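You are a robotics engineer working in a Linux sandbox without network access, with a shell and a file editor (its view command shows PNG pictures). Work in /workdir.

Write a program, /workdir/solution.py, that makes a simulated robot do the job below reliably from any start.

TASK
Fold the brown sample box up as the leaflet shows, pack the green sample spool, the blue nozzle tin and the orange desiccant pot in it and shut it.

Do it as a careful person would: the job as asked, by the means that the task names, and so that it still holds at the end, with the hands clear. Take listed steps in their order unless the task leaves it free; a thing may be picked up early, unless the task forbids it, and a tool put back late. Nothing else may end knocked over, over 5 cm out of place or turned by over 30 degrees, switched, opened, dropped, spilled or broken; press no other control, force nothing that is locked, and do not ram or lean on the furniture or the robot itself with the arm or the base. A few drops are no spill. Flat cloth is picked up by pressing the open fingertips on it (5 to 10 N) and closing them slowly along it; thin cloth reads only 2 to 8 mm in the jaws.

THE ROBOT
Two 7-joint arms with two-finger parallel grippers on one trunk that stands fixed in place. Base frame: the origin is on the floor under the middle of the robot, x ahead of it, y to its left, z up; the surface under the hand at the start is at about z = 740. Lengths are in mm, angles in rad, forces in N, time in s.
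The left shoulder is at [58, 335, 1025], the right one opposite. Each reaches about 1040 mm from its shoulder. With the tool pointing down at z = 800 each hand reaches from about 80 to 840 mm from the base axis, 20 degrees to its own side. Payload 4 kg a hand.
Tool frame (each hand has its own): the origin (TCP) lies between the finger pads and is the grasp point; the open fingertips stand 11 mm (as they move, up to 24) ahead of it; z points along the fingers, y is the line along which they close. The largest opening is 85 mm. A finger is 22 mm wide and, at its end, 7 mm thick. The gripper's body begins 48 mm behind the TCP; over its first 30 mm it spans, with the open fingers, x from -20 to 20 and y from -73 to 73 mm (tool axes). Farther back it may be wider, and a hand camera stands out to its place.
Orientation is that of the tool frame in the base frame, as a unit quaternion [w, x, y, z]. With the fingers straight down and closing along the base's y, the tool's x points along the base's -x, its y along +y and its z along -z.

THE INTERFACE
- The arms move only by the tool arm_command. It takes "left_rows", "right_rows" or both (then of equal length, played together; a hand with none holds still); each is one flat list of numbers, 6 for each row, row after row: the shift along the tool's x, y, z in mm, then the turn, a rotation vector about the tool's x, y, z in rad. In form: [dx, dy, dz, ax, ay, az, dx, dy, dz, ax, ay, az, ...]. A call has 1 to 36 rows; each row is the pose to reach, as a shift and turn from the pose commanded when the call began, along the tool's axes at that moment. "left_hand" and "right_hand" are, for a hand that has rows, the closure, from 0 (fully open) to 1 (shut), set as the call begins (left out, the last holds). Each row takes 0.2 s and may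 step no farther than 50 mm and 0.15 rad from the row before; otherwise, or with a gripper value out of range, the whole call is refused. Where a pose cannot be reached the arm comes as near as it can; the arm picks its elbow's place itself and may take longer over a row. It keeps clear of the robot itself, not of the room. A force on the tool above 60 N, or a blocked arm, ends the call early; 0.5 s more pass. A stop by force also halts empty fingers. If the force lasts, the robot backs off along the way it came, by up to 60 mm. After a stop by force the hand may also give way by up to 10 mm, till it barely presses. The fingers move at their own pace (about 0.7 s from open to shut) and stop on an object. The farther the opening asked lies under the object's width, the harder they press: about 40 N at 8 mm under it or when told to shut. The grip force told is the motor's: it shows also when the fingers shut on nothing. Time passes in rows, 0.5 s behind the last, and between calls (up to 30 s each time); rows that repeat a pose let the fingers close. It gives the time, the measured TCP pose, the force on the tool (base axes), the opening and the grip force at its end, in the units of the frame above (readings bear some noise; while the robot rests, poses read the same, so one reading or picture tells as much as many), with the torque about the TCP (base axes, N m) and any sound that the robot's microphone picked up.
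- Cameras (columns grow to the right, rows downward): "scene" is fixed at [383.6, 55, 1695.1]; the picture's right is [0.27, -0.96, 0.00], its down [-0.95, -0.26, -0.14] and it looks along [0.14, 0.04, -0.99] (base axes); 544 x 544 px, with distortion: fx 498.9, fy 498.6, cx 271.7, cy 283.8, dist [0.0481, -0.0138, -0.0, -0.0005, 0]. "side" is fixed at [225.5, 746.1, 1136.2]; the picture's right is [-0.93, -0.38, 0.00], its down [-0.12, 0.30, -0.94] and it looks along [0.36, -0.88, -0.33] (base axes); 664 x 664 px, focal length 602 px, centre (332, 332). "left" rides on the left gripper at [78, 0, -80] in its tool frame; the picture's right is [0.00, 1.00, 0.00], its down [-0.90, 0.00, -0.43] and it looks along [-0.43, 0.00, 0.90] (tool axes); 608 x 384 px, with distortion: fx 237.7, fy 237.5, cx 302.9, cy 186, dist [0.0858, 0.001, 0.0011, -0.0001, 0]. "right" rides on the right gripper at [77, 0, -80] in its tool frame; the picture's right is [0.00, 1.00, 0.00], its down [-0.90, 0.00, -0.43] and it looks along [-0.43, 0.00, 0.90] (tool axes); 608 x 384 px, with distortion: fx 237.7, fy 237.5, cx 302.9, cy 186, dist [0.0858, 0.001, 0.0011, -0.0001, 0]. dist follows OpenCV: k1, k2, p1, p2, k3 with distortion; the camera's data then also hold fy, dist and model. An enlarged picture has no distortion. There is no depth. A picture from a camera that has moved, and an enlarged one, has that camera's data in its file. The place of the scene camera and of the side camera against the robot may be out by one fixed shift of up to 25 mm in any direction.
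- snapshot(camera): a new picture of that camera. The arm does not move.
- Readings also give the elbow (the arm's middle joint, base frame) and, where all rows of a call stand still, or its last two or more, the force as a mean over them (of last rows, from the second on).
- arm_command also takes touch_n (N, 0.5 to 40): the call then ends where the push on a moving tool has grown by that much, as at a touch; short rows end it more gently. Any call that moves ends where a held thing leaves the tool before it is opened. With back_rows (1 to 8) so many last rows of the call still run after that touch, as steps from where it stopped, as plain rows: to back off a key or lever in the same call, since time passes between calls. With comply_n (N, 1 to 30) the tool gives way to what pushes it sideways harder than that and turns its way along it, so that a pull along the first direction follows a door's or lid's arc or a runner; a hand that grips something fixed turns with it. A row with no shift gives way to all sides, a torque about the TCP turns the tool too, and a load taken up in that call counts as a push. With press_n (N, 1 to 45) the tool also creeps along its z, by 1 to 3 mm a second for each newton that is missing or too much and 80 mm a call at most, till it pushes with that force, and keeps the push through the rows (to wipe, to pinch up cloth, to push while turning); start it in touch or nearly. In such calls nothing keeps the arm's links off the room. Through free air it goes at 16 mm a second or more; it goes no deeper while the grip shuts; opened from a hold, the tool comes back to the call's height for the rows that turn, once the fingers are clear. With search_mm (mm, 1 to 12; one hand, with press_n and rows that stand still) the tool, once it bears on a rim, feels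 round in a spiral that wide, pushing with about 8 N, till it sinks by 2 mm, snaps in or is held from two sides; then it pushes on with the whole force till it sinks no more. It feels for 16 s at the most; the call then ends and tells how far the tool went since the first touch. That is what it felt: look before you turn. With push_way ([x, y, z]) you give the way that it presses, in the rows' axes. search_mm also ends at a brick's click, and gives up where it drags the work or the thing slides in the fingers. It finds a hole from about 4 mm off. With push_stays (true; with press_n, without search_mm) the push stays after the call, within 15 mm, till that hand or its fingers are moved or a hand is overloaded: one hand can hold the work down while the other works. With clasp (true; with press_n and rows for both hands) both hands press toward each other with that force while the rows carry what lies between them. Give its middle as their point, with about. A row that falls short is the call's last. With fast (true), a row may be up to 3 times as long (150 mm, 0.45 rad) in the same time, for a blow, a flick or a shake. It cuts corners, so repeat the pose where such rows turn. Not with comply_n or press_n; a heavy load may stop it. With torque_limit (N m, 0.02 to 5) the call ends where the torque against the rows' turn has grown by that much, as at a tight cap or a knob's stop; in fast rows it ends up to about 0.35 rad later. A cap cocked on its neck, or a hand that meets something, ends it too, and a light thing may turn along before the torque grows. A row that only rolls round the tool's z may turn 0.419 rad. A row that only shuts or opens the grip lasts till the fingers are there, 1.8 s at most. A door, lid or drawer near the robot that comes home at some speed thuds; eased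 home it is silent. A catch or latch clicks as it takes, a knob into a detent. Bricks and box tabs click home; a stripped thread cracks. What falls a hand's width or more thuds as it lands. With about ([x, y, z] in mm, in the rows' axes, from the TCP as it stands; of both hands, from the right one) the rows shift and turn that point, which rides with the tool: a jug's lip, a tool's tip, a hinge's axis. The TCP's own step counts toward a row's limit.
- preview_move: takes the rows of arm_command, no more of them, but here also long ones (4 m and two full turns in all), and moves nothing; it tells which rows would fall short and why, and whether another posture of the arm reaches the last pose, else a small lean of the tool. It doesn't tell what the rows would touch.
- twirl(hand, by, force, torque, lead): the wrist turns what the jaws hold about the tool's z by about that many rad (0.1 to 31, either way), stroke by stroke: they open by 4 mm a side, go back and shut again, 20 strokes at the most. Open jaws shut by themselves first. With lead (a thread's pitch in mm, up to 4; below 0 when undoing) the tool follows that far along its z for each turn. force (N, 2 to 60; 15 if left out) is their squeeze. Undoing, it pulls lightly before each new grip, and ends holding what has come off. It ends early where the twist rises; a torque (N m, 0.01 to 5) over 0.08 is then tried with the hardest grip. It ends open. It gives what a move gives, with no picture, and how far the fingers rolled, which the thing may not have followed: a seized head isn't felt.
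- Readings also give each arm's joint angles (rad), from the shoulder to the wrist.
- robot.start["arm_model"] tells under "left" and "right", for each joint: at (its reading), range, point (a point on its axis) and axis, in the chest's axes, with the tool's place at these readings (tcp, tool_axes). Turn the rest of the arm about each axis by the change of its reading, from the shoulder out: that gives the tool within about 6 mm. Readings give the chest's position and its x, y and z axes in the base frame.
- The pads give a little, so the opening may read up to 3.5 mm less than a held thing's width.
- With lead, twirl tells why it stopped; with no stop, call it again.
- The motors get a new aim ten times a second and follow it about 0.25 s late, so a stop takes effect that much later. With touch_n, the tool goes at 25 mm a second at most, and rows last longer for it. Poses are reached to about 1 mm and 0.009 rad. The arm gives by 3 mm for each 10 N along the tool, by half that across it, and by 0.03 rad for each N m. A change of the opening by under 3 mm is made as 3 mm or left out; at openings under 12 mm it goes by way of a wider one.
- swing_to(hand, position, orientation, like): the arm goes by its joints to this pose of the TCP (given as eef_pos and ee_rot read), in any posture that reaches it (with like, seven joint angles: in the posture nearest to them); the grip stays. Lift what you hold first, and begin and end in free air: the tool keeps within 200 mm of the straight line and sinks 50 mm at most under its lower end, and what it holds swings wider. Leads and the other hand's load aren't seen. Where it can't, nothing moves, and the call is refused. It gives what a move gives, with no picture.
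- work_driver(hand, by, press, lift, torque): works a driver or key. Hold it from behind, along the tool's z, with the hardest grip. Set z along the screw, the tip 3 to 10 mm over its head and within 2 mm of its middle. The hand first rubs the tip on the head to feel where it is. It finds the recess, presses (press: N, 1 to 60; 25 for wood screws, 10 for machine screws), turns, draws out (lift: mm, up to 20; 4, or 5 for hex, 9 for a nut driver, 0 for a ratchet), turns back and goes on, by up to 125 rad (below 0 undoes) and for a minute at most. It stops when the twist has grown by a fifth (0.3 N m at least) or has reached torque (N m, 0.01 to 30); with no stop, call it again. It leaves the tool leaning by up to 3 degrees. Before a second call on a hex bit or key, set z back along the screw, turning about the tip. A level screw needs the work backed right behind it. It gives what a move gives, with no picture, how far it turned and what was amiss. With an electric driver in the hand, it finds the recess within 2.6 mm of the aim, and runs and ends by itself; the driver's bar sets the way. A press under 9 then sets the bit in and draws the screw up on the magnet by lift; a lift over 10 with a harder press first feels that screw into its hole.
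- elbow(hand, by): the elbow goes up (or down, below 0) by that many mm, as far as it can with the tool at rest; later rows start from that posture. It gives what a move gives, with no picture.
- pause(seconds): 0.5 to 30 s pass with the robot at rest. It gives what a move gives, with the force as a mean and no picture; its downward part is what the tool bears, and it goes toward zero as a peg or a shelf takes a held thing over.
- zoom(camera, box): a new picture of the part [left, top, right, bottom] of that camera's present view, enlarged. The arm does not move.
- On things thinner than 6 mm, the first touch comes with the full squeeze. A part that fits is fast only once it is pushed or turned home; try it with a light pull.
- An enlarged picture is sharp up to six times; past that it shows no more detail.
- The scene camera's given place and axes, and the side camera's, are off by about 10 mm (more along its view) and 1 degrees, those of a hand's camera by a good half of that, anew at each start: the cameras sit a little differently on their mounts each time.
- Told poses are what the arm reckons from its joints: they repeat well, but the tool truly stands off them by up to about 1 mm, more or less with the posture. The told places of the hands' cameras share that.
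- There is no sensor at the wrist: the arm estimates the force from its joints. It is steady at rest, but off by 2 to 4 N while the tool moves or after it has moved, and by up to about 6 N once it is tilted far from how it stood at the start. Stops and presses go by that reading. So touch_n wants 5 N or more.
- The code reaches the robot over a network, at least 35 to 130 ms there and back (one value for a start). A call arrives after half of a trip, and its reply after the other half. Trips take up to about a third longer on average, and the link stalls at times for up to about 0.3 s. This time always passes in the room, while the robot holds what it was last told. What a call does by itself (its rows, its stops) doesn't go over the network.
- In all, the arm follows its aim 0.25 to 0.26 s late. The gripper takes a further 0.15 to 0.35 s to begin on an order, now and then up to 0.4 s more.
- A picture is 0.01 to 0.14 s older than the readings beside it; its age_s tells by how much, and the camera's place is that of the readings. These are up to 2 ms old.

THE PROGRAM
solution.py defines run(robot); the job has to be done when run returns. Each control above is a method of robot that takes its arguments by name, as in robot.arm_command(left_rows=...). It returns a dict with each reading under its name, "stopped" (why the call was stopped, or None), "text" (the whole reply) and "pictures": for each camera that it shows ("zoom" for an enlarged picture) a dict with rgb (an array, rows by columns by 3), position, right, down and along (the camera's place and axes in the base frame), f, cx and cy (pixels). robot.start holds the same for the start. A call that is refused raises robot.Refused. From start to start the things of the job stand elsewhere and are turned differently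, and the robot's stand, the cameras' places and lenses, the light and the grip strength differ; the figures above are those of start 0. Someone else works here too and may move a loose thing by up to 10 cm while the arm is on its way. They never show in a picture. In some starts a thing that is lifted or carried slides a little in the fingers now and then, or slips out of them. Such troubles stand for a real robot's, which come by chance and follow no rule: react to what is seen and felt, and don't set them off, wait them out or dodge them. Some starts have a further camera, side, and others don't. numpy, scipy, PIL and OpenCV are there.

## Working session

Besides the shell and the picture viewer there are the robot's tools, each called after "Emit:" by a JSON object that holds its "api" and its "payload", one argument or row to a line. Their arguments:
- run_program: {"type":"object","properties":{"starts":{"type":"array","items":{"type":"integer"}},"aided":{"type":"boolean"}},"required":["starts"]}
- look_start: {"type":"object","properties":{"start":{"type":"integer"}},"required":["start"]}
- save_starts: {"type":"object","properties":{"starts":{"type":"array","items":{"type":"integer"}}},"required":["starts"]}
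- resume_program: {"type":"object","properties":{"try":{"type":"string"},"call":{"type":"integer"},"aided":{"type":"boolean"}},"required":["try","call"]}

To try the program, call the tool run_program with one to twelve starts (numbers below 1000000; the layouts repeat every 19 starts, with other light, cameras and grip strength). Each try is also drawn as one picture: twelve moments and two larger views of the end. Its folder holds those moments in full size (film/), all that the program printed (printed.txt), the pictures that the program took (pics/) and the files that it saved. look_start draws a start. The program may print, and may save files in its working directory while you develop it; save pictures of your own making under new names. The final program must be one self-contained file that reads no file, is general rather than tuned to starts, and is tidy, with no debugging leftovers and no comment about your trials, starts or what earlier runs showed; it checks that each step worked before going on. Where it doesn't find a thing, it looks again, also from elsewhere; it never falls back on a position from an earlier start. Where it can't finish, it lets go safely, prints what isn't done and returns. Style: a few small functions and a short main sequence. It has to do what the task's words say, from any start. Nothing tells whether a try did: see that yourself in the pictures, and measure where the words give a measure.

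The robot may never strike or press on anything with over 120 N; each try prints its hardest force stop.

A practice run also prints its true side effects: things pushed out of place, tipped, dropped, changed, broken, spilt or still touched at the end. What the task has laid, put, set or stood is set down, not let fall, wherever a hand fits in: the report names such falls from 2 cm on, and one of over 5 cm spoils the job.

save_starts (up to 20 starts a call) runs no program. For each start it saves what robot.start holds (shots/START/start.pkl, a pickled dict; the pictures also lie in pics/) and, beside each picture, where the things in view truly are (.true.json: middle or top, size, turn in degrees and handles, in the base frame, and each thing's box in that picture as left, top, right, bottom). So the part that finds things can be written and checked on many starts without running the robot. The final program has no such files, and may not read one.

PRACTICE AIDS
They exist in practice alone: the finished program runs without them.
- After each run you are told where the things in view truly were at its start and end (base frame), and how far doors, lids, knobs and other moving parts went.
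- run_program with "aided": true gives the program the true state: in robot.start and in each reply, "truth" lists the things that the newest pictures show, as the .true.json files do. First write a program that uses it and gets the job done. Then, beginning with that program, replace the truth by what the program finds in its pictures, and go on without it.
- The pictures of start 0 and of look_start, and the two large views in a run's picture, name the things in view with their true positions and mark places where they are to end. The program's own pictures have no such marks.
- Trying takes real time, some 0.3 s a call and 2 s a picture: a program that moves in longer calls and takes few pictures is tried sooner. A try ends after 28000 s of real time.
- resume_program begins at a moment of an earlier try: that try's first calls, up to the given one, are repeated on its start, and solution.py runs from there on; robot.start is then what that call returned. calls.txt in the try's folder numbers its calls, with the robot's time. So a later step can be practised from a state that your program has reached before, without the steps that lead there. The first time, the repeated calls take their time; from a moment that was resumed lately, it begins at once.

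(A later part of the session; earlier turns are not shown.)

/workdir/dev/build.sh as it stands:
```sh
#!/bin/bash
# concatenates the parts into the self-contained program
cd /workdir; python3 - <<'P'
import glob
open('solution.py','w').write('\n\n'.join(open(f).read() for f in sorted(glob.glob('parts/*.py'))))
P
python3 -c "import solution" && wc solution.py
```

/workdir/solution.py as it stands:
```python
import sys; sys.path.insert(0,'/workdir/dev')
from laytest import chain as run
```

```bash
cd /workdir && dev/build.sh && awk 'length>120' solution.py | wc -l && cp solution.py backup/solution_16a.py; cat dev/ends.py; python3 -m pyflakes solution.py 2>&1 | head
```

```text
 1546  9146 73687 solution.py
0
import sys,glob,cv2,numpy as np
ims=[]
for d in sorted(glob.glob(f'/workdir/runs/{sys.argv[1]}_*')):
    f=sorted(glob.glob(d+'/pics/*zoom.png'),key=lambda f:int(f.split('/')[-1].split('_')[0]))[-1]
    im=cv2.resize(cv2.imread(f),(250,250),interpolation=cv2.INTER_AREA); cv2.putText(im,d.split('start')[1],(4,18),0,.6,(0,0,255),2); ims.append(im)
ims+=[0*ims[0]]*(-len(ims)%5)
cv2.imwrite('/tmp/a.png',np.vstack([np.hstack(ims[i:i+5]) for i in range(0,len(ims),5)]))
python3.13: No module named pyflakes
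```

Emit:
{"api": "run_program", "payload": {
  "starts": [111,112,113,114,115,116,117,118,119,120,121,122]
}}

```text
start 111: the program ran to its end; ended at 101 s after 56 calls; force stops 0; side effects: none; picture: runs/154_start111/film.png
truly, at the start (base frame, mm): brown sample box middle [452.0, -24.0, 741.0], turned 71.0 degrees; green sample spool middle [558.0, 200.0, 752.0], turned -115.0 degrees; brown sample box inside top [450.0, -23.0, 743.0], turned 71.0 degrees; blue nozzle tin middle [317.0, -205.0, 750.0], turned -99.0 degrees; orange desiccant pot middle [594.0, -218.0, 754.0], turned -19.0 degrees; brown sample box right side middle [489.0, 82.0, 741.0], turned to 0.0 degrees (shut 90.0, open 0.0); brown sample box right back ear middle [405.0, 111.0, 741.0], turned to 0.0 degrees (shut 90.0, open 0.0); brown sample box right front ear middle [575.0, 51.0, 741.0], turned to -0.0 degrees (shut 90.0, open 0.0); brown sample box left front ear middle [501.0, -160.0, 741.0], turned to -0.0 degrees (shut 90.0, open 0.0); brown sample box left side middle [415.0, -130.0, 741.0], turned to 0.0 degrees (shut 90.0, open 0.0); brown sample box right lid wing middle [319.0, 132.0, 741.0], turned to 0.0 degrees (shut 90.0, open 0.0); brown sample box back wall middle [367.0, 6.0, 741.0], turned to -0.0 degrees (shut 90.0, open 0.0); brown sample box front wall middle [537.0, -54.0, 741.0], turned to -0.0 degrees (shut 90.0, open 0.0); brown sample box wall top middle [559.0, -62.0, 741.0], turned to -0.0 degrees (shut 90.0, open 0.0); brown sample box inner wall middle [581.0, -69.0, 741.0], turned to -0.0 degrees (shut 90.0, open 0.0); brown sample box left back ear middle [331.0, -100.0, 741.0], turned to 0.0 degrees (shut 90.0, open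 0.0)
truly, at the end (base frame, mm): brown sample box middle [452.0, -24.0, 741.0], turned 71.0 degrees; green sample spool middle [558.0, 200.0, 752.0], turned -115.0 degrees; brown sample box inside top [450.0, -23.0, 743.0], turned 71.0 degrees; blue nozzle tin middle [317.0, -205.0, 750.0], turned -99.0 degrees; orange desiccant pot middle [594.0, -218.0, 754.0], turned -19.0 degrees; yellow cloth middle [513.0, 529.0, 758.0], its own corners [[441.0, 599.0, 743.0], [511.0, 522.0, 743.0], [638.0, 484.0, 743.0], [444.0, 516.0, 743.0]], 25% lying open; planet carrier middle [569.0, -546.0, 758.0], turned -81.0 degrees; brown sample box right lid wing middle [319.0, 132.0, 741.0], turned to 0.0 degrees (shut 90.0, open 0.0); brown sample box left side middle [415.0, -130.0, 741.0], turned to 0.0 degrees (shut 90.0, open 0.0); brown sample box left front ear middle [501.0, -160.0, 741.0], turned to -0.0 degrees (shut 90.0, open 0.0); brown sample box right back ear middle [405.0, 111.0, 741.0], turned to 0.0 degrees (shut 90.0, open 0.0); brown sample box left back ear middle [331.0, -100.0, 741.0], turned to 0.0 degrees (shut 90.0, open 0.0); ring gear middle [529.0, -672.0, 754.0], turned -108.0 degrees; brown sample box right side middle [489.0, 82.0, 741.0], turned to 0.0 degrees (shut 90.0, open 0.0); brown sample box left lid wing middle [251.0, -61.0, 741.0], turned to 0.0 degrees (shut 90.0, open 0.0); brown sample box lid flap middle [212.0, 61.0, 741.0], turned to -0.0 degrees (shut 90.0, open 0.0)
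truly, parts that move: brown sample box right side turns from 90 (shut) to 0 (open) degrees: 0 at the start, 0 to 0 on the way, 0 at the end; brown sample box right back ear turns from 90 (shut) to 0 (open) degrees: 0 at the start, 0 to 0 on the way, 0 at the end; brown sample box right front ear turns from 90 (shut) to 0 (open) degrees: -0 at the start, -0 to -0 on the way, -0 at the end; brown sample box left front ear turns from 90 (shut) to 0 (open) degrees: -0 at the start, -0 to -0 on the way, -0 at the end; brown sample box left side turns from 90 (shut) to 0 (open) degrees: 0 at the start, 0 to 0 on the way, 0 at the end; brown sample box right lid wing turns from 90 (shut) to 0 (open) degrees: 0 at the start, 0 to 0 on the way, 0 at the end; brown sample box back wall turns from 90 (shut) to 0 (open) degrees: -0 at the start, -0 to -0 on the way, -0 at the end; brown sample box front wall turns from 90 (shut) to 0 (open) degrees: -0 at the start, -0 to -0 on the way, -0 at the end
Stopped, as the flat box is not to be found. Not done: folding the tray, packing the blue nozzle tin, packing the green sample spool, packing the orange desiccant pot, shutting the lid.

start 112: the program ran to its end; ended at 681 s after 331 calls; force stops 0; side effects: none; picture: runs/154_start112/film.png
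truly, at the start (base frame, mm): brown sample box middle [584.0, 142.0, 741.0], turned -89.0 degrees; green sample spool middle [589.0, 334.0, 752.0], turned 142.0 degrees; brown sample box inside top [586.0, 142.0, 743.0], turned -89.0 degrees; blue nozzle tin middle [570.0, -69.0, 750.0], turned 164.0 degrees; orange desiccant pot middle [666.0, -74.0, 754.0], turned -5.0 degrees; brown sample box right front ear middle [494.0, 29.0, 741.0], turned to -0.0 degrees (shut 90.0, open 0.0); brown sample box right side middle [586.0, 30.0, 741.0], turned to 0.0 degrees (shut 90.0, open 0.0); brown sample box left front ear middle [491.0, 253.0, 741.0], turned to -0.0 degrees (shut 90.0, open 0.0); brown sample box right back ear middle [675.0, 31.0, 741.0], turned to 0.0 degrees (shut 90.0, open 0.0); brown sample box left side middle [582.0, 254.0, 741.0], turned to 0.0 degrees (shut 90.0, open 0.0); brown sample box wall top middle [470.0, 140.0, 741.0], turned to -0.0 degrees (shut 90.0, open 0.0); brown sample box inner wall middle [447.0, 140.0, 741.0], turned to 0.0 degrees (shut 90.0, open 0.0); brown sample box front wall middle [494.0, 141.0, 741.0], turned to -0.0 degrees (shut 90.0, open 0.0); brown sample box left back ear middle [671.0, 255.0, 741.0], turned to 0.0 degrees (shut 90.0, open 0.0); brown sample box right lid wing middle [762.0, 42.0, 741.0], turned to 0.0 degrees (shut 90.0, open 0.0); brown sample box back wall middle [674.0, 143.0, 741.0], turned to -0.0 degrees (shut 90.0, open 0.0)
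truly, at the end (base frame, mm): brown sample box middle [509.0, -48.0, 741.0], turned -1.0 degrees; green sample spool middle [464.0, -39.0, 755.0], turned -143.0 degrees; brown sample box inside top [509.0, -46.0, 743.0], turned -1.0 degrees; blue nozzle tin middle [561.0, -44.0, 753.0], turned -90.0 degrees; orange desiccant pot middle [519.0, -28.0, 757.0], turned 40.0 degrees; brown sample box left front ear middle [443.0, -113.0, 762.0], turned to 89.5 degrees (shut 90.0, open 0.0); brown sample box wall top middle [509.0, -114.0, 782.0], turned to 91.3 degrees (shut 90.0, open 0.0); brown sample box front wall middle [509.0, -118.0, 762.0], turned to 89.3 degrees (shut 90.0, open 0.0); brown sample box inner wall middle [509.0, -110.0, 762.0], turned to 87.7 degrees (shut 90.0, open 0.0); brown sample box lid flap middle [509.0, -106.0, 765.0], turned to 85.7 degrees (shut 90.0, open 0.0); brown sample box left side middle [418.0, -47.0, 762.0], turned to 89.8 degrees (shut 90.0, open 0.0); brown sample box left lid wing middle [422.0, -43.0, 766.0], turned to 89.6 degrees (shut 90.0, open 0.0); brown sample box right front ear middle [574.0, -115.0, 762.0], turned to 89.5 degrees (shut 90.0, open 0.0); ring gear middle [679.0, -572.0, 754.0], turned -108.0 degrees; brown sample box lid middle [509.0, -41.0, 782.0], turned to 93.7 degrees (shut 90.0, open 0.0); planet carrier middle [719.0, -446.0, 758.0], turned -81.0 degrees
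truly, parts that move: brown sample box right front ear turns from 90 (shut) to 0 (open) degrees: -0 at the start, -48.1 to 137.9 on the way, 89.5 at the end; brown sample box right side turns from 90 (shut) to 0 (open) degrees: 0 at the start, 0 to 151.5 on the way, 89.9 at the end; brown sample box left front ear turns from 90 (shut) to 0 (open) degrees: -0 at the start, -58 to 142.6 on the way, 89.5 at the end; brown sample box right back ear turns from 90 (shut) to 0 (open) degrees: 0 at the start, -48 to 148.9 on the way, 89.3 at the end; brown sample box left side turns from 90 (shut) to 0 (open) degrees: 0 at the start, 0 to 154.3 on the way, 89.8 at the end; brown sample box wall top turns from 90 (shut) to 0 (open) degrees: -0 at the start, -0 to 96.9 on the way, 91.3 at the end; brown sample box inner wall turns from 90 (shut) to 0 (open) degrees: 0 at the start, 0 to 109.7 on the way, 87.7 at the end; brown sample box front wall turns from 90 (shut) to 0 (open) degrees: -0 at the start, -0 to 90.9 on the way, 89.3 at the end
The box is folded, packed and shut.

start 113: the program ran to its end; ended at 692 s after 344 calls; force stops 0; side effects: none; picture: runs/154_start113/film.png
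truly, at the start (base frame, mm): brown sample box middle [546.0, 101.0, 741.0], turned -88.0 degrees; green sample spool middle [656.0, 259.0, 752.0], turned -142.0 degrees; brown sample box inside top [548.0, 102.0, 743.0], turned -88.0 degrees; blue nozzle tin middle [453.0, -133.0, 750.0], turned -108.0 degrees; orange desiccant pot middle [558.0, -108.0, 754.0], turned 159.0 degrees; brown sample box left side middle [542.0, 214.0, 741.0], turned to 0.0 degrees (shut 90.0, open 0.0); brown sample box right side middle [549.0, -11.0, 741.0], turned to 0.0 degrees (shut 90.0, open 0.0); brown sample box right front ear middle [458.0, -13.0, 741.0], turned to -0.0 degrees (shut 90.0, open 0.0); brown sample box left front ear middle [451.0, 211.0, 741.0], turned to -0.0 degrees (shut 90.0, open 0.0); brown sample box left back ear middle [631.0, 216.0, 741.0], turned to 0.0 degrees (shut 90.0, open 0.0); brown sample box right back ear middle [638.0, -8.0, 741.0], turned to 0.0 degrees (shut 90.0, open 0.0); brown sample box front wall middle [456.0, 99.0, 741.0], turned to -0.0 degrees (shut 90.0, open 0.0); brown sample box wall top middle [432.0, 98.0, 741.0], turned to -0.0 degrees (shut 90.0, open 0.0); brown sample box back wall middle [636.0, 104.0, 741.0], turned to -0.0 degrees (shut 90.0, open 0.0); brown sample box inner wall middle [409.0, 97.0, 741.0], turned to 0.0 degrees (shut 90.0, open 0.0); brown sample box left lid wing middle [719.0, 209.0, 741.0], turned to 0.0 degrees (shut 90.0, open 0.0)
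truly, at the end (base frame, mm): brown sample box middle [489.0, -40.0, 741.0], turned 0.0 degrees; green sample spool middle [443.0, -28.0, 755.0], turned -53.0 degrees; brown sample box inside top [489.0, -38.0, 743.0], turned 0.0 degrees; blue nozzle tin middle [540.0, -34.0, 753.0], turned -94.0 degrees; orange desiccant pot middle [494.0, -18.0, 757.0], turned -112.0 degrees; brown sample box left front ear middle [423.0, -106.0, 762.0], turned to 89.5 degrees (shut 90.0, open 0.0); brown sample box wall top middle [489.0, -106.0, 782.0], turned to 91.4 degrees (shut 90.0, open 0.0); brown sample box front wall middle [489.0, -109.0, 762.0], turned to 89.3 degrees (shut 90.0, open 0.0); brown sample box inner wall middle [489.0, -102.0, 762.0], turned to 87.6 degrees (shut 90.0, open 0.0); yellow cloth middle [612.0, 579.0, 758.0], its own corners [[541.0, 650.0, 743.0], [611.0, 572.0, 743.0], [737.0, 534.0, 743.0], [544.0, 566.0, 743.0]], 25% lying open; brown sample box lid flap middle [489.0, -97.0, 764.0], turned to 85.4 degrees (shut 90.0, open 0.0); planet carrier middle [669.0, -496.0, 758.0], turned -81.0 degrees; ring gear middle [629.0, -622.0, 754.0], turned -108.0 degrees; brown sample box right front ear middle [555.0, -105.0, 762.0], turned to 89.5 degrees (shut 90.0, open 0.0); brown sample box left side middle [397.0, -40.0, 762.0], turned to 89.8 degrees (shut 90.0, open 0.0); brown sample box left lid wing middle [402.0, -35.0, 766.0], turned to 89.1 degrees (shut 90.0, open 0.0)
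truly, parts that move: brown sample box left side turns from 90 (shut) to 0 (open) degrees: 0 at the start, 0 to 153 on the way, 89.8 at the end; brown sample box right side turns from 90 (shut) to 0 (open) degrees: 0 at the start, 0 to 154.1 on the way, 90 at the end; brown sample box right front ear turns from 90 (shut) to 0 (open) degrees: -0 at the start, -57.3 to 144.9 on the way, 89.5 at the end; brown sample box left front ear turns from 90 (shut) to 0 (open) degrees: -0 at the start, -53.8 to 147.6 on the way, 89.5 at the end; brown sample box left back ear turns from 90 (shut) to 0 (open) degrees: 0 at the start, -53.7 to 145.1 on the way, 89.3 at the end; brown sample box right back ear turns from 90 (shut) to 0 (open) degrees: 0 at the start, -57.3 to 150.4 on the way, 89.3 at the end; brown sample box front wall turns from 90 (shut) to 0 (open) degrees: -0 at the start, -0.2 to 90.7 on the way, 89.3 at the end; brown sample box wall top turns from 90 (shut) to 0 (open) degrees: -0 at the start, -0.4 to 98 on the way, 91.4 at the end
The box is folded, packed and shut.

start 114: the program ran to its end; ended at 668 s after 322 calls; force stops 0; side effects: none; picture: runs/154_start114/film.png
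truly, at the start (base frame, mm): brown sample box middle [439.0, 18.0, 741.0], turned -63.0 degrees; green sample spool middle [587.0, 281.0, 752.0], turned -4.0 degrees; brown sample box inside top [440.0, 19.0, 743.0], turned -63.0 degrees; blue nozzle tin middle [418.0, -199.0, 750.0], turned 10.0 degrees; orange desiccant pot middle [666.0, -98.0, 754.0], turned 102.0 degrees; brown sample box right side middle [489.0, -82.0, 741.0], turned to 0.0 degrees (shut 90.0, open 0.0); brown sample box right front ear middle [408.0, -123.0, 741.0], turned to -0.0 degrees (shut 90.0, open 0.0); brown sample box right back ear middle [569.0, -42.0, 741.0], turned to 0.0 degrees (shut 90.0, open 0.0); brown sample box left back ear middle [468.0, 158.0, 741.0], turned to 0.0 degrees (shut 90.0, open 0.0); brown sample box left side middle [388.0, 118.0, 741.0], turned to 0.0 degrees (shut 90.0, open 0.0); brown sample box right lid wing middle [643.0, 6.0, 741.0], turned to 0.0 degrees (shut 90.0, open 0.0); brown sample box front wall middle [358.0, -23.0, 741.0], turned to -0.0 degrees (shut 90.0, open 0.0); brown sample box back wall middle [519.0, 58.0, 741.0], turned to -0.0 degrees (shut 90.0, open 0.0); brown sample box wall top middle [337.0, -33.0, 741.0], turned to -0.0 degrees (shut 90.0, open 0.0); brown sample box left lid wing middle [550.0, 189.0, 741.0], turned to 0.0 degrees (shut 90.0, open 0.0); brown sample box inner wall middle [316.0, -44.0, 741.0], turned to -0.0 degrees (shut 90.0, open 0.0)
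truly, at the end (base frame, mm): brown sample box middle [496.0, -47.0, 741.0], turned 1.0 degrees; green sample spool middle [447.0, -37.0, 755.0], turned 56.0 degrees; brown sample box inside top [495.0, -46.0, 743.0], turned 1.0 degrees; blue nozzle tin middle [546.0, -40.0, 753.0], turned 90.0 degrees; orange desiccant pot middle [501.0, -26.0, 757.0], turned 177.0 degrees; yellow cloth middle [562.0, 529.0, 758.0], its own corners [[491.0, 600.0, 743.0], [561.0, 522.0, 743.0], [687.0, 484.0, 743.0], [494.0, 516.0, 743.0]], 25% lying open; brown sample box left front ear middle [431.0, -114.0, 762.0], turned to 89.5 degrees (shut 90.0, open 0.0); brown sample box wall top middle [497.0, -113.0, 782.0], turned to 91.5 degrees (shut 90.0, open 0.0); brown sample box front wall middle [497.0, -117.0, 762.0], turned to 89.3 degrees (shut 90.0, open 0.0); brown sample box inner wall middle [497.0, -110.0, 762.0], turned to 87.5 degrees (shut 90.0, open 0.0); brown sample box lid flap middle [497.0, -105.0, 762.0], turned to 84.6 degrees (shut 90.0, open 0.0); brown sample box left side middle [404.0, -49.0, 762.0], turned to 89.9 degrees (shut 90.0, open 0.0); brown sample box right front ear middle [562.0, -112.0, 762.0], turned to 89.5 degrees (shut 90.0, open 0.0); brown sample box left lid wing middle [409.0, -44.0, 765.0], turned to 90.5 degrees (shut 90.0, open 0.0); brown sample box lid middle [495.0, -40.0, 780.0], turned to 94.8 degrees (shut 90.0, open 0.0); brown sample box left back ear middle [426.0, 17.0, 762.0], turned to 89.3 degrees (shut 90.0, open 0.0)
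truly, parts that move: brown sample box right side turns from 90 (shut) to 0 (open) degrees: 0 at the start, 0 to 152.7 on the way, 90.2 at the end; brown sample box right front ear turns from 90 (shut) to 0 (open) degrees: -0 at the start, -52.4 to 144.3 on the way, 89.5 at the end; brown sample box right back ear turns from 90 (shut) to 0 (open) degrees: 0 at the start, -52.4 to 140.9 on the way, 89.3 at the end; brown sample box left back ear turns from 90 (shut) to 0 (open) degrees: 0 at the start, -58.4 to 151.6 on the way, 89.3 at the end; brown sample box left side turns from 90 (shut) to 0 (open) degrees: 0 at the start, 0 to 154.4 on the way, 89.9 at the end; brown sample box right lid wing turns from 90 (shut) to 0 (open) degrees: 0 at the start, 0 to 166.7 on the way, 97.9 at the end; brown sample box front wall turns from 90 (shut) to 0 (open) degrees: -0 at the start, -0.1 to 90.7 on the way, 89.3 at the end; brown sample box back wall turns from 90 (shut) to 0 (open) degrees: -0 at the start, -0.3 to 90.7 on the way, 87.1 at the end
The box is folded, packed and shut.

start 115: the program ran to its end; ended at 661 s after 329 calls; force stops 0; side effects: none; picture: runs/154_start115/film.png
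truly, at the start (base frame, mm): brown sample box middle [498.0, 44.0, 741.0], turned -94.0 degrees; green sample spool middle [534.0, 223.0, 752.0], turned 136.0 degrees; brown sample box inside top [499.0, 44.0, 743.0], turned -94.0 degrees; blue nozzle tin middle [514.0, -197.0, 750.0], turned -149.0 degrees; orange desiccant pot middle [360.0, -187.0, 754.0], turned -66.0 degrees; brown sample box left side middle [506.0, 156.0, 741.0], turned to 0.0 degrees (shut 90.0, open 0.0); brown sample box left back ear middle [595.0, 149.0, 741.0], turned to 0.0 degrees (shut 90.0, open 0.0); brown sample box left front ear middle [415.0, 163.0, 741.0], turned to -0.0 degrees (shut 90.0, open 0.0); brown sample box back wall middle [587.0, 37.0, 741.0], turned to -0.0 degrees (shut 90.0, open 0.0); brown sample box front wall middle [408.0, 51.0, 741.0], turned to -0.0 degrees (shut 90.0, open 0.0); brown sample box right side middle [489.0, -68.0, 741.0], turned to 0.0 degrees (shut 90.0, open 0.0); brown sample box left lid wing middle [682.0, 133.0, 741.0], turned to 0.0 degrees (shut 90.0, open 0.0); brown sample box right back ear middle [578.0, -74.0, 741.0], turned to 0.0 degrees (shut 90.0, open 0.0); brown sample box wall top middle [384.0, 53.0, 741.0], turned to -0.0 degrees (shut 90.0, open 0.0); brown sample box inner wall middle [361.0, 55.0, 741.0], turned to 0.0 degrees (shut 90.0, open 0.0); brown sample box right front ear middle [398.0, -60.0, 741.0], turned to -0.0 degrees (shut 90.0, open 0.0)
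truly, at the end (base frame, mm): brown sample box middle [486.0, -42.0, 741.0], turned 1.0 degrees; green sample spool middle [443.0, -31.0, 755.0], turned -134.0 degrees; brown sample box inside top [486.0, -41.0, 743.0], turned 1.0 degrees; blue nozzle tin middle [539.0, -36.0, 753.0], turned -89.0 degrees; orange desiccant pot middle [493.0, -21.0, 757.0], turned 24.0 degrees; yellow cloth middle [562.0, 529.0, 758.0], its own corners [[491.0, 600.0, 743.0], [561.0, 522.0, 743.0], [687.0, 484.0, 743.0], [494.0, 516.0, 743.0]], 25% lying open; brown sample box left front ear middle [421.0, -109.0, 762.0], turned to 89.5 degrees (shut 90.0, open 0.0); brown sample box wall top middle [487.0, -108.0, 782.0], turned to 91.6 degrees (shut 90.0, open 0.0); planet carrier middle [619.0, -546.0, 758.0], turned -81.0 degrees; brown sample box front wall middle [487.0, -112.0, 762.0], turned to 89.3 degrees (shut 90.0, open 0.0); brown sample box inner wall middle [487.0, -104.0, 762.0], turned to 87.4 degrees (shut 90.0, open 0.0); brown sample box lid flap middle [487.0, -100.0, 763.0], turned to 85.2 degrees (shut 90.0, open 0.0); ring gear middle [579.0, -672.0, 754.0], turned -108.0 degrees; brown sample box right front ear middle [553.0, -107.0, 762.0], turned to 89.5 degrees (shut 90.0, open 0.0); brown sample box left side middle [395.0, -43.0, 762.0], turned to 89.9 degrees (shut 90.0, open 0.0); brown sample box left lid wing middle [399.0, -38.0, 766.0], turned to 89.0 degrees (shut 90.0, open 0.0)
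truly, parts that move: brown sample box left side turns from 90 (shut) to 0 (open) degrees: 0 at the start, -0.1 to 154.3 on the way, 89.9 at the end; brown sample box left back ear turns from 90 (shut) to 0 (open) degrees: 0 at the start, -58.1 to 144.9 on the way, 89.3 at the end; brown sample box left front ear turns from 90 (shut) to 0 (open) degrees: -0 at the start, -58.1 to 145.9 on the way, 89.5 at the end; brown sample box back wall turns from 90 (shut) to 0 (open) degrees: -0 at the start, -0.6 to 90.7 on the way, 86.9 at the end; brown sample box front wall turns from 90 (shut) to 0 (open) degrees: -0 at the start, -0.1 to 90.7 on the way, 89.3 at the end; brown sample box right side turns from 90 (shut) to 0 (open) degrees: 0 at the start, -0.1 to 153.4 on the way, 90 at the end; brown sample box left lid wing turns from 90 (shut) to 0 (open) degrees: 0 at the start, 0 to 158.4 on the way, 89 at the end; brown sample box right back ear turns from 90 (shut) to 0 (open) degrees: 0 at the start, -54.9 to 150.2 on the way, 89.3 at the end
The box is folded, packed and shut.

start 116: the program ran to its end; ended at 669 s after 320 calls; force stops 0; side effects: none; picture: runs/154_start116/film.png
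truly, at the start (base frame, mm): brown sample box middle [543.0, 23.0, 741.0], turned -74.0 degrees; green sample spool middle [767.0, 289.0, 752.0], turned 30.0 degrees; brown sample box inside top [545.0, 23.0, 743.0], turned -74.0 degrees; blue nozzle tin middle [521.0, -162.0, 750.0], turned -169.0 degrees; orange desiccant pot middle [755.0, -107.0, 754.0], turned -13.0 degrees; brown sample box left side middle [513.0, 131.0, 741.0], turned to 0.0 degrees (shut 90.0, open 0.0); brown sample box left back ear middle [599.0, 154.0, 741.0], turned to 0.0 degrees (shut 90.0, open 0.0); brown sample box left front ear middle [425.0, 106.0, 741.0], turned to -0.0 degrees (shut 90.0, open 0.0); brown sample box right front ear middle [485.0, -109.0, 741.0], turned to -0.0 degrees (shut 90.0, open 0.0); brown sample box left lid wing middle [686.0, 169.0, 741.0], turned to 0.0 degrees (shut 90.0, open 0.0); brown sample box right side middle [573.0, -85.0, 741.0], turned to 0.0 degrees (shut 90.0, open 0.0); brown sample box back wall middle [630.0, 47.0, 741.0], turned to -0.0 degrees (shut 90.0, open 0.0); brown sample box front wall middle [457.0, -1.0, 741.0], turned to -0.0 degrees (shut 90.0, open 0.0); brown sample box wall top middle [434.0, -8.0, 741.0], turned to -0.0 degrees (shut 90.0, open 0.0); brown sample box inner wall middle [411.0, -14.0, 741.0], turned to -0.0 degrees (shut 90.0, open 0.0); brown sample box lid middle [711.0, 70.0, 741.0], turned to -0.0 degrees (shut 90.0, open 0.0)
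truly, at the end (base frame, mm): brown sample box middle [513.0, -45.0, 741.0], turned 0.0 degrees; green sample spool middle [464.0, -35.0, 755.0], turned 59.0 degrees; brown sample box inside top [513.0, -43.0, 743.0], turned 0.0 degrees; blue nozzle tin middle [567.0, -40.0, 753.0], turned -90.0 degrees; orange desiccant pot middle [520.0, -25.0, 757.0], turned 153.0 degrees; brown sample box left front ear middle [448.0, -111.0, 762.0], turned to 89.5 degrees (shut 90.0, open 0.0); brown sample box wall top middle [514.0, -111.0, 782.0], turned to 91.3 degrees (shut 90.0, open 0.0); brown sample box front wall middle [514.0, -115.0, 762.0], turned to 89.3 degrees (shut 90.0, open 0.0); brown sample box inner wall middle [514.0, -107.0, 762.0], turned to 87.7 degrees (shut 90.0, open 0.0); brown sample box lid flap middle [514.0, -103.0, 767.0], turned to 86.3 degrees (shut 90.0, open 0.0); brown sample box left side middle [422.0, -46.0, 762.0], turned to 90.5 degrees (shut 90.0, open 0.0); brown sample box left lid wing middle [426.0, -41.0, 767.0], turned to 89.0 degrees (shut 90.0, open 0.0); brown sample box right front ear middle [580.0, -111.0, 762.0], turned to 89.5 degrees (shut 90.0, open 0.0); yellow cloth middle [663.0, 579.0, 758.0], its own corners [[591.0, 649.0, 743.0], [661.0, 572.0, 743.0], [788.0, 534.0, 743.0], [594.0, 566.0, 743.0]], 25% lying open; brown sample box lid middle [513.0, -38.0, 783.0], turned to 93.0 degrees (shut 90.0, open 0.0); ring gear middle [679.0, -622.0, 754.0], turned -108.0 degrees
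truly, parts that move: brown sample box left side turns from 90 (shut) to 0 (open) degrees: 0 at the start, 0 to 155 on the way, 90.5 at the end; brown sample box left back ear turns from 90 (shut) to 0 (open) degrees: 0 at the start, -60.3 to 150.9 on the way, 89.3 at the end; brown sample box left front ear turns from 90 (shut) to 0 (open) degrees: -0 at the start, -60.4 to 150.9 on the way, 89.5 at the end; brown sample box right front ear turns from 90 (shut) to 0 (open) degrees: -0 at the start, -45.1 to 143 on the way, 89.5 at the end; brown sample box left lid wing turns from 90 (shut) to 0 (open) degrees: 0 at the start, -0.2 to 155.9 on the way, 89 at the end; brown sample box right side turns from 90 (shut) to 0 (open) degrees: 0 at the start, 0 to 150.7 on the way, 89.9 at the end; brown sample box back wall turns from 90 (shut) to 0 (open) degrees: -0 at the start, -0.5 to 90.7 on the way, 86.9 at the end; brown sample box front wall turns from 90 (shut) to 0 (open) degrees: -0 at the start, -0.2 to 90.9 on the way, 89.3 at the end
The box is folded, packed and shut.

start 117: the program ran to its end; ended at 701 s after 333 calls; force stops 0; side effects: none; picture: runs/154_start117/film.png
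truly, at the start (base frame, mm): brown sample box middle [520.0, 39.0, 741.0], turned -109.0 degrees; green sample spool middle [582.0, 217.0, 752.0], turned 147.0 degrees; brown sample box inside top [521.0, 38.0, 743.0], turned -109.0 degrees; blue nozzle tin middle [568.0, -202.0, 750.0], turned -158.0 degrees; orange desiccant pot middle [705.0, -194.0, 754.0], turned 147.0 degrees; brown sample box left front ear middle [469.0, 174.0, 741.0], turned to -0.0 degrees (shut 90.0, open 0.0); brown sample box wall top middle [412.0, 75.0, 741.0], turned to -0.0 degrees (shut 90.0, open 0.0); brown sample box inner wall middle [390.0, 83.0, 741.0], turned to -0.0 degrees (shut 90.0, open 0.0); brown sample box front wall middle [435.0, 67.0, 741.0], turned to -0.0 degrees (shut 90.0, open 0.0); brown sample box right back ear middle [568.0, -96.0, 741.0], turned to 0.0 degrees (shut 90.0, open 0.0); brown sample box left side middle [556.0, 145.0, 741.0], turned to 0.0 degrees (shut 90.0, open 0.0); brown sample box right side middle [484.0, -68.0, 741.0], turned to 0.0 degrees (shut 90.0, open 0.0); brown sample box right lid wing middle [654.0, -115.0, 741.0], turned to 0.0 degrees (shut 90.0, open 0.0); brown sample box right front ear middle [397.0, -38.0, 741.0], turned to -0.0 degrees (shut 90.0, open 0.0); brown sample box left back ear middle [640.0, 116.0, 741.0], turned to 0.0 degrees (shut 90.0, open 0.0); brown sample box back wall middle [605.0, 10.0, 741.0], turned to -0.0 degrees (shut 90.0, open 0.0)
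truly, at the end (base frame, mm): brown sample box middle [515.0, -40.0, 741.0], turned 1.0 degrees; green sample spool middle [470.0, -30.0, 755.0], turned -109.0 degrees; brown sample box inside top [515.0, -39.0, 743.0], turned 1.0 degrees; blue nozzle tin middle [568.0, -34.0, 753.0], turned -90.0 degrees; orange desiccant pot middle [523.0, -18.0, 757.0], turned -108.0 degrees; brown sample box left front ear middle [451.0, -108.0, 762.0], turned to 89.5 degrees (shut 90.0, open 0.0); brown sample box wall top middle [516.0, -107.0, 782.0], turned to 91.6 degrees (shut 90.0, open 0.0); brown sample box front wall middle [517.0, -110.0, 762.0], turned to 89.3 degrees (shut 90.0, open 0.0); brown sample box inner wall middle [516.0, -103.0, 762.0], turned to 87.4 degrees (shut 90.0, open 0.0); brown sample box lid flap middle [516.0, -98.0, 763.0], turned to 84.8 degrees (shut 90.0, open 0.0); yellow cloth middle [662.0, 529.0, 758.0], its own corners [[591.0, 600.0, 743.0], [661.0, 522.0, 743.0], [787.0, 484.0, 743.0], [594.0, 516.0, 743.0]], 25% lying open; brown sample box left side middle [424.0, -42.0, 762.0], turned to 90.4 degrees (shut 90.0, open 0.0); brown sample box left lid wing middle [428.0, -37.0, 765.0], turned to 88.6 degrees (shut 90.0, open 0.0); brown sample box right front ear middle [582.0, -105.0, 762.0], turned to 89.5 degrees (shut 90.0, open 0.0); brown sample box lid middle [515.0, -33.0, 781.0], turned to 94.6 degrees (shut 90.0, open 0.0); brown sample box left back ear middle [446.0, 24.0, 762.0], turned to 89.3 degrees (shut 90.0, open 0.0)
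truly, parts that move: brown sample box left front ear turns from 90 (shut) to 0 (open) degrees: -0 at the start, -50 to 141.5 on the way, 89.5 at the end; brown sample box wall top turns from 90 (shut) to 0 (open) degrees: -0 at the start, -0.2 to 98.6 on the way, 91.6 at the end; brown sample box inner wall turns from 90 (shut) to 0 (open) degrees: -0 at the start, -0.3 to 108.8 on the way, 87.4 at the end; brown sample box front wall turns from 90 (shut) to 0 (open) degrees: -0 at the start, -0.2 to 90.8 on the way, 89.3 at the end; brown sample box right back ear turns from 90 (shut) to 0 (open) degrees: 0 at the start, -57.6 to 149.2 on the way, 89.3 at the end; brown sample box left side turns from 90 (shut) to 0 (open) degrees: 0 at the start, 0 to 152 on the way, 90.4 at the end; brown sample box right side turns from 90 (shut) to 0 (open) degrees: 0 at the start, 0 to 154.2 on the way, 90.2 at the end; brown sample box right lid wing turns from 90 (shut) to 0 (open) degrees: 0 at the start, 0 to 162.4 on the way, 95.3 at the end
The box is folded, packed and shut.

start 118: the program ran to its end; ended at 720 s after 347 calls; force stops 0; side effects: none; picture: runs/154_start118/film.png
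truly, at the start (base frame, mm): brown sample box middle [580.0, -11.0, 741.0], turned -98.0 degrees; green sample spool middle [624.0, 188.0, 752.0], turned 19.0 degrees; brown sample box inside top [581.0, -12.0, 743.0], turned -98.0 degrees; blue nozzle tin middle [556.0, -253.0, 750.0], turned -55.0 degrees; orange desiccant pot middle [781.0, -208.0, 754.0], turned -114.0 degrees; brown sample box left front ear middle [506.0, 113.0, 741.0], turned to -0.0 degrees (shut 90.0, open 0.0); brown sample box left side middle [596.0, 100.0, 741.0], turned to 0.0 degrees (shut 90.0, open 0.0); brown sample box front wall middle [491.0, 2.0, 741.0], turned to -0.0 degrees (shut 90.0, open 0.0); brown sample box wall top middle [467.0, 5.0, 741.0], turned to -0.0 degrees (shut 90.0, open 0.0); brown sample box inner wall middle [444.0, 9.0, 741.0], turned to -0.0 degrees (shut 90.0, open 0.0); brown sample box left back ear middle [684.0, 86.0, 741.0], turned to 0.0 degrees (shut 90.0, open 0.0); brown sample box back wall middle [669.0, -24.0, 741.0], turned to -0.0 degrees (shut 90.0, open 0.0); brown sample box right front ear middle [473.0, -109.0, 741.0], turned to -0.0 degrees (shut 90.0, open 0.0); brown sample box right side middle [563.0, -122.0, 741.0], turned to 0.0 degrees (shut 90.0, open 0.0); brown sample box left lid wing middle [770.0, 64.0, 741.0], turned to 0.0 degrees (shut 90.0, open 0.0); brown sample box lid middle [752.0, -37.0, 741.0], turned to -0.0 degrees (shut 90.0, open 0.0)
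truly, at the end (base frame, mm): brown sample box middle [561.0, -47.0, 741.0], turned 0.0 degrees; green sample spool middle [516.0, -36.0, 755.0], turned 108.0 degrees; brown sample box inside top [561.0, -45.0, 743.0], turned 0.0 degrees; blue nozzle tin middle [613.0, -41.0, 753.0], turned 91.0 degrees; orange desiccant pot middle [569.0, -25.0, 757.0], turned 51.0 degrees; brown sample box left front ear middle [496.0, -113.0, 762.0], turned to 89.5 degrees (shut 90.0, open 0.0); brown sample box wall top middle [561.0, -113.0, 782.0], turned to 91.3 degrees (shut 90.0, open 0.0); brown sample box front wall middle [561.0, -116.0, 762.0], turned to 89.3 degrees (shut 90.0, open 0.0); brown sample box inner wall middle [561.0, -109.0, 762.0], turned to 87.7 degrees (shut 90.0, open 0.0); brown sample box lid flap middle [561.0, -105.0, 764.0], turned to 85.5 degrees (shut 90.0, open 0.0); brown sample box left side middle [470.0, -47.0, 762.0], turned to 90.3 degrees (shut 90.0, open 0.0); brown sample box left lid wing middle [474.0, -42.0, 766.0], turned to 89.7 degrees (shut 90.0, open 0.0); yellow cloth middle [713.0, 479.0, 758.0], its own corners [[641.0, 550.0, 743.0], [711.0, 472.0, 743.0], [838.0, 435.0, 743.0], [644.0, 466.0, 743.0]], 25% lying open; brown sample box right front ear middle [627.0, -113.0, 762.0], turned to 89.5 degrees (shut 90.0, open 0.0); brown sample box lid middle [561.0, -40.0, 781.0], turned to 93.9 degrees (shut 90.0, open 0.0); brown sample box left back ear middle [493.0, 19.0, 762.0], turned to 89.3 degrees (shut 90.0, open 0.0)
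truly, parts that move: brown sample box left front ear turns from 90 (shut) to 0 (open) degrees: -0 at the start, -52 to 142.7 on the way, 89.5 at the end; brown sample box left side turns from 90 (shut) to 0 (open) degrees: 0 at the start, 0 to 152.6 on the way, 90.3 at the end; brown sample box front wall turns from 90 (shut) to 0 (open) degrees: -0 at the start, -0.2 to 90.8 on the way, 89.3 at the end; brown sample box wall top turns from 90 (shut) to 0 (open) degrees: -0 at the start, -2.2 to 98.3 on the way, 91.3 at the end; brown sample box inner wall turns from 90 (shut) to 0 (open) degrees: -0 at the start, -3 to 109.5 on the way, 87.7 at the end; brown sample box left back ear turns from 90 (shut) to 0 (open) degrees: 0 at the start, -52 to 146 on the way, 89.3 at the end; brown sample box back wall turns from 90 (shut) to 0 (open) degrees: -0 at the start, -0.6 to 90.7 on the way, 86.9 at the end; brown sample box right front ear turns from 90 (shut) to 0 (open) degrees: -0 at the start, -54.7 to 146.7 on the way, 89.5 at the end
The box is folded, packed and shut.

start 119: the program ran to its end; ended at 680 s after 332 calls; force stops 0; side effects: none; picture: runs/154_start119/film.png
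truly, at the start (base frame, mm): brown sample box middle [512.0, -54.0, 741.0], turned -69.0 degrees; green sample spool middle [559.0, 197.0, 752.0], turned 22.0 degrees; brown sample box inside top [513.0, -53.0, 743.0], turned -69.0 degrees; blue nozzle tin middle [422.0, -258.0, 750.0], turned -37.0 degrees; orange desiccant pot middle [642.0, -249.0, 754.0], turned -116.0 degrees; brown sample box left back ear middle [555.0, 82.0, 741.0], turned to 0.0 degrees (shut 90.0, open 0.0); brown sample box left side middle [472.0, 51.0, 741.0], turned to 0.0 degrees (shut 90.0, open 0.0); brown sample box left lid wing middle [641.0, 104.0, 741.0], turned to 0.0 degrees (shut 90.0, open 0.0); brown sample box right front ear middle [466.0, -191.0, 741.0], turned to -0.0 degrees (shut 90.0, open 0.0); brown sample box left front ear middle [387.0, 19.0, 741.0], turned to -0.0 degrees (shut 90.0, open 0.0); brown sample box back wall middle [596.0, -22.0, 741.0], turned to -0.0 degrees (shut 90.0, open 0.0); brown sample box right side middle [551.0, -159.0, 741.0], turned to 0.0 degrees (shut 90.0, open 0.0); brown sample box lid middle [675.0, 7.0, 741.0], turned to -0.0 degrees (shut 90.0, open 0.0); brown sample box lid flap middle [750.0, 36.0, 741.0], turned to 0.0 degrees (shut 90.0, open 0.0); brown sample box front wall middle [428.0, -86.0, 741.0], turned to -0.0 degrees (shut 90.0, open 0.0); brown sample box inner wall middle [383.0, -102.0, 741.0], turned to -0.0 degrees (shut 90.0, open 0.0)
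truly, at the end (base frame, mm): brown sample box middle [488.0, -43.0, 741.0], turned 1.0 degrees; green sample spool middle [440.0, -35.0, 755.0], turned 98.0 degrees; brown sample box inside top [488.0, -42.0, 743.0], turned 1.0 degrees; blue nozzle tin middle [538.0, -38.0, 753.0], turned 87.0 degrees; orange desiccant pot middle [495.0, -21.0, 757.0], turned -27.0 degrees; yellow cloth middle [613.0, 479.0, 758.0], its own corners [[541.0, 550.0, 743.0], [611.0, 472.0, 743.0], [738.0, 434.0, 743.0], [544.0, 466.0, 743.0]], 25% lying open; brown sample box left front ear middle [423.0, -110.0, 762.0], turned to 89.5 degrees (shut 90.0, open 0.0); brown sample box wall top middle [489.0, -109.0, 782.0], turned to 91.3 degrees (shut 90.0, open 0.0); brown sample box front wall middle [489.0, -113.0, 762.0], turned to 89.3 degrees (shut 90.0, open 0.0); brown sample box inner wall middle [489.0, -105.0, 762.0], turned to 87.8 degrees (shut 90.0, open 0.0); brown sample box lid flap middle [489.0, -101.0, 764.0], turned to 85.6 degrees (shut 90.0, open 0.0); brown sample box right front ear middle [555.0, -108.0, 762.0], turned to 89.5 degrees (shut 90.0, open 0.0); brown sample box left side middle [397.0, -45.0, 762.0], turned to 89.8 degrees (shut 90.0, open 0.0); brown sample box left lid wing middle [401.0, -40.0, 766.0], turned to 89.6 degrees (shut 90.0, open 0.0); brown sample box lid middle [488.0, -36.0, 782.0], turned to 93.8 degrees (shut 90.0, open 0.0); brown sample box left back ear middle [419.0, 22.0, 762.0], turned to 89.3 degrees (shut 90.0, open 0.0)
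truly, parts that move: brown sample box left back ear turns from 90 (shut) to 0 (open) degrees: 0 at the start, -60.1 to 148.7 on the way, 89.3 at the end; brown sample box left side turns from 90 (shut) to 0 (open) degrees: 0 at the start, -0.1 to 154.9 on the way, 89.8 at the end; brown sample box left lid wing turns from 90 (shut) to 0 (open) degrees: 0 at the start, -0.1 to 160.7 on the way, 89.6 at the end; brown sample box right front ear turns from 90 (shut) to 0 (open) degrees: -0 at the start, -56.4 to 146.7 on the way, 89.5 at the end; brown sample box left front ear turns from 90 (shut) to 0 (open) degrees: -0 at the start, -60.1 to 146.3 on the way, 89.5 at the end; brown sample box back wall turns from 90 (shut) to 0 (open) degrees: -0 at the start, -0.2 to 90.7 on the way, 87 at the end; brown sample box right side turns from 90 (shut) to 0 (open) degrees: 0 at the start, 0 to 153.8 on the way, 89.9 at the end; brown sample box lid turns from 90 (shut) to 0 (open) degrees: -0 at the start, -11.7 to 93.8 on the way, 93.8 at the end
The box is folded, packed and shut.

start 120: the program ran to its end; ended at 652 s after 327 calls; force stops 0; side effects: none; picture: runs/154_start120/film.png
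truly, at the start (base frame, mm): brown sample box middle [473.0, 43.0, 741.0], turned -88.0 degrees; green sample spool middle [431.0, 245.0, 752.0], turned 18.0 degrees; brown sample box inside top [475.0, 43.0, 743.0], turned -88.0 degrees; blue nozzle tin middle [487.0, -152.0, 750.0], turned 33.0 degrees; orange desiccant pot middle [373.0, -145.0, 754.0], turned 95.0 degrees; brown sample box right side middle [477.0, -69.0, 741.0], turned to 0.0 degrees (shut 90.0, open 0.0); brown sample box right back ear middle [566.0, -66.0, 741.0], turned to 0.0 degrees (shut 90.0, open 0.0); brown sample box right front ear middle [385.0, -71.0, 741.0], turned to -0.0 degrees (shut 90.0, open 0.0); brown sample box right lid wing middle [653.0, -53.0, 741.0], turned to 0.0 degrees (shut 90.0, open 0.0); brown sample box left side middle [470.0, 155.0, 741.0], turned to 0.0 degrees (shut 90.0, open 0.0); brown sample box left back ear middle [559.0, 158.0, 741.0], turned to 0.0 degrees (shut 90.0, open 0.0); brown sample box back wall middle [563.0, 46.0, 741.0], turned to -0.0 degrees (shut 90.0, open 0.0); brown sample box left front ear middle [378.0, 152.0, 741.0], turned to -0.0 degrees (shut 90.0, open 0.0); brown sample box front wall middle [383.0, 40.0, 741.0], turned to -0.0 degrees (shut 90.0, open 0.0); brown sample box lid middle [647.0, 49.0, 741.0], turned to 0.0 degrees (shut 90.0, open 0.0); brown sample box left lid wing middle [647.0, 151.0, 741.0], turned to 0.0 degrees (shut 90.0, open 0.0)
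truly, at the end (base frame, mm): brown sample box middle [491.0, -39.0, 741.0], turned 0.0 degrees; green sample spool middle [444.0, -30.0, 755.0], turned 108.0 degrees; brown sample box inside top [491.0, -38.0, 743.0], turned 0.0 degrees; blue nozzle tin middle [541.0, -33.0, 753.0], turned 90.0 degrees; orange desiccant pot middle [498.0, -17.0, 757.0], turned -175.0 degrees; planet carrier middle [569.0, -496.0, 758.0], turned -81.0 degrees; yellow cloth middle [512.0, 579.0, 758.0], its own corners [[441.0, 650.0, 743.0], [511.0, 572.0, 743.0], [637.0, 534.0, 743.0], [444.0, 566.0, 743.0]], 25% lying open; ring gear middle [529.0, -622.0, 754.0], turned -108.0 degrees; brown sample box left front ear middle [426.0, -106.0, 762.0], turned to 89.5 degrees (shut 90.0, open 0.0); brown sample box wall top middle [491.0, -105.0, 782.0], turned to 91.5 degrees (shut 90.0, open 0.0); brown sample box front wall middle [492.0, -109.0, 762.0], turned to 89.3 degrees (shut 90.0, open 0.0); brown sample box inner wall middle [491.0, -102.0, 762.0], turned to 87.5 degrees (shut 90.0, open 0.0); brown sample box lid flap middle [491.0, -97.0, 763.0], turned to 85.1 degrees (shut 90.0, open 0.0); brown sample box right front ear middle [557.0, -105.0, 762.0], turned to 89.5 degrees (shut 90.0, open 0.0); brown sample box left side middle [399.0, -40.0, 762.0], turned to 89.9 degrees (shut 90.0, open 0.0); brown sample box left lid wing middle [404.0, -35.0, 766.0], turned to 89.6 degrees (shut 90.0, open 0.0)
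truly, parts that move: brown sample box right side turns from 90 (shut) to 0 (open) degrees: 0 at the start, 0 to 153.8 on the way, 90.3 at the end; brown sample box right back ear turns from 90 (shut) to 0 (open) degrees: 0 at the start, -56.4 to 150 on the way, 89.3 at the end; brown sample box right front ear turns from 90 (shut) to 0 (open) degrees: -0 at the start, -56.5 to 146.8 on the way, 89.5 at the end; brown sample box right lid wing turns from 90 (shut) to 0 (open) degrees: 0 at the start, 0 to 164.4 on the way, 96.6 at the end; brown sample box left side turns from 90 (shut) to 0 (open) degrees: 0 at the start, 0 to 154.8 on the way, 89.9 at the end; brown sample box left back ear turns from 90 (shut) to 0 (open) degrees: 0 at the start, -59.8 to 147.2 on the way, 89.3 at the end; brown sample box back wall turns from 90 (shut) to 0 (open) degrees: -0 at the start, -0.5 to 90.7 on the way, 87 at the end; brown sample box left front ear turns from 90 (shut) to 0 (open) degrees: -0 at the start, -59.9 to 146.7 on the way, 89.5 at the end
The box is folded, packed and shut.

start 121: the program ran to its end; ended at 688 s after 326 calls; force stops 0; side effects: none; picture: runs/154_start121/film.png
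truly, at the start (base frame, mm): brown sample box middle [601.0, -5.0, 741.0], turned -81.0 degrees; green sample spool middle [617.0, 187.0, 752.0], turned 175.0 degrees; brown sample box inside top [603.0, -5.0, 743.0], turned -81.0 degrees; blue nozzle tin middle [484.0, -224.0, 750.0], turned 10.0 degrees; orange desiccant pot middle [632.0, -207.0, 754.0], turned 23.0 degrees; brown sample box left front ear middle [494.0, 92.0, 741.0], turned to -0.0 degrees (shut 90.0, open 0.0); brown sample box left side middle [584.0, 106.0, 741.0], turned to 0.0 degrees (shut 90.0, open 0.0); brown sample box left back ear middle [672.0, 119.0, 741.0], turned to 0.0 degrees (shut 90.0, open 0.0); brown sample box front wall middle [513.0, -19.0, 741.0], turned to -0.0 degrees (shut 90.0, open 0.0); brown sample box wall top middle [489.0, -22.0, 741.0], turned to -0.0 degrees (shut 90.0, open 0.0); brown sample box inner wall middle [466.0, -26.0, 741.0], turned to 0.0 degrees (shut 90.0, open 0.0); brown sample box right front ear middle [528.0, -130.0, 741.0], turned to -0.0 degrees (shut 90.0, open 0.0); brown sample box back wall middle [690.0, 8.0, 741.0], turned to -0.0 degrees (shut 90.0, open 0.0); brown sample box left lid wing middle [761.0, 123.0, 741.0], turned to 0.0 degrees (shut 90.0, open 0.0); brown sample box right side middle [618.0, -116.0, 741.0], turned to 0.0 degrees (shut 90.0, open 0.0); brown sample box lid middle [774.0, 21.0, 741.0], turned to -0.0 degrees (shut 90.0, open 0.0)
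truly, at the end (base frame, mm): brown sample box middle [514.0, -43.0, 741.0], turned 1.0 degrees; green sample spool middle [467.0, -34.0, 755.0], turned -109.0 degrees; brown sample box inside top [514.0, -42.0, 743.0], turned 1.0 degrees; blue nozzle tin middle [565.0, -36.0, 753.0], turned 89.0 degrees; orange desiccant pot middle [521.0, -22.0, 757.0], turned 114.0 degrees; brown sample box left front ear middle [449.0, -111.0, 762.0], turned to 89.5 degrees (shut 90.0, open 0.0); brown sample box wall top middle [515.0, -109.0, 782.0], turned to 91.6 degrees (shut 90.0, open 0.0); yellow cloth middle [663.0, 479.0, 758.0], its own corners [[591.0, 550.0, 743.0], [661.0, 472.0, 743.0], [788.0, 434.0, 743.0], [594.0, 466.0, 743.0]], 25% lying open; brown sample box front wall middle [515.0, -113.0, 762.0], turned to 89.3 degrees (shut 90.0, open 0.0); brown sample box inner wall middle [515.0, -106.0, 762.0], turned to 87.5 degrees (shut 90.0, open 0.0); brown sample box lid flap middle [515.0, -101.0, 763.0], turned to 85.0 degrees (shut 90.0, open 0.0); brown sample box left side middle [423.0, -45.0, 762.0], turned to 89.8 degrees (shut 90.0, open 0.0); brown sample box left lid wing middle [427.0, -40.0, 765.0], turned to 90.3 degrees (shut 90.0, open 0.0); brown sample box right front ear middle [581.0, -108.0, 762.0], turned to 89.5 degrees (shut 90.0, open 0.0); brown sample box lid middle [514.0, -36.0, 781.0], turned to 94.4 degrees (shut 90.0, open 0.0); brown sample box left back ear middle [445.0, 21.0, 762.0], turned to 89.3 degrees (shut 90.0, open 0.0)
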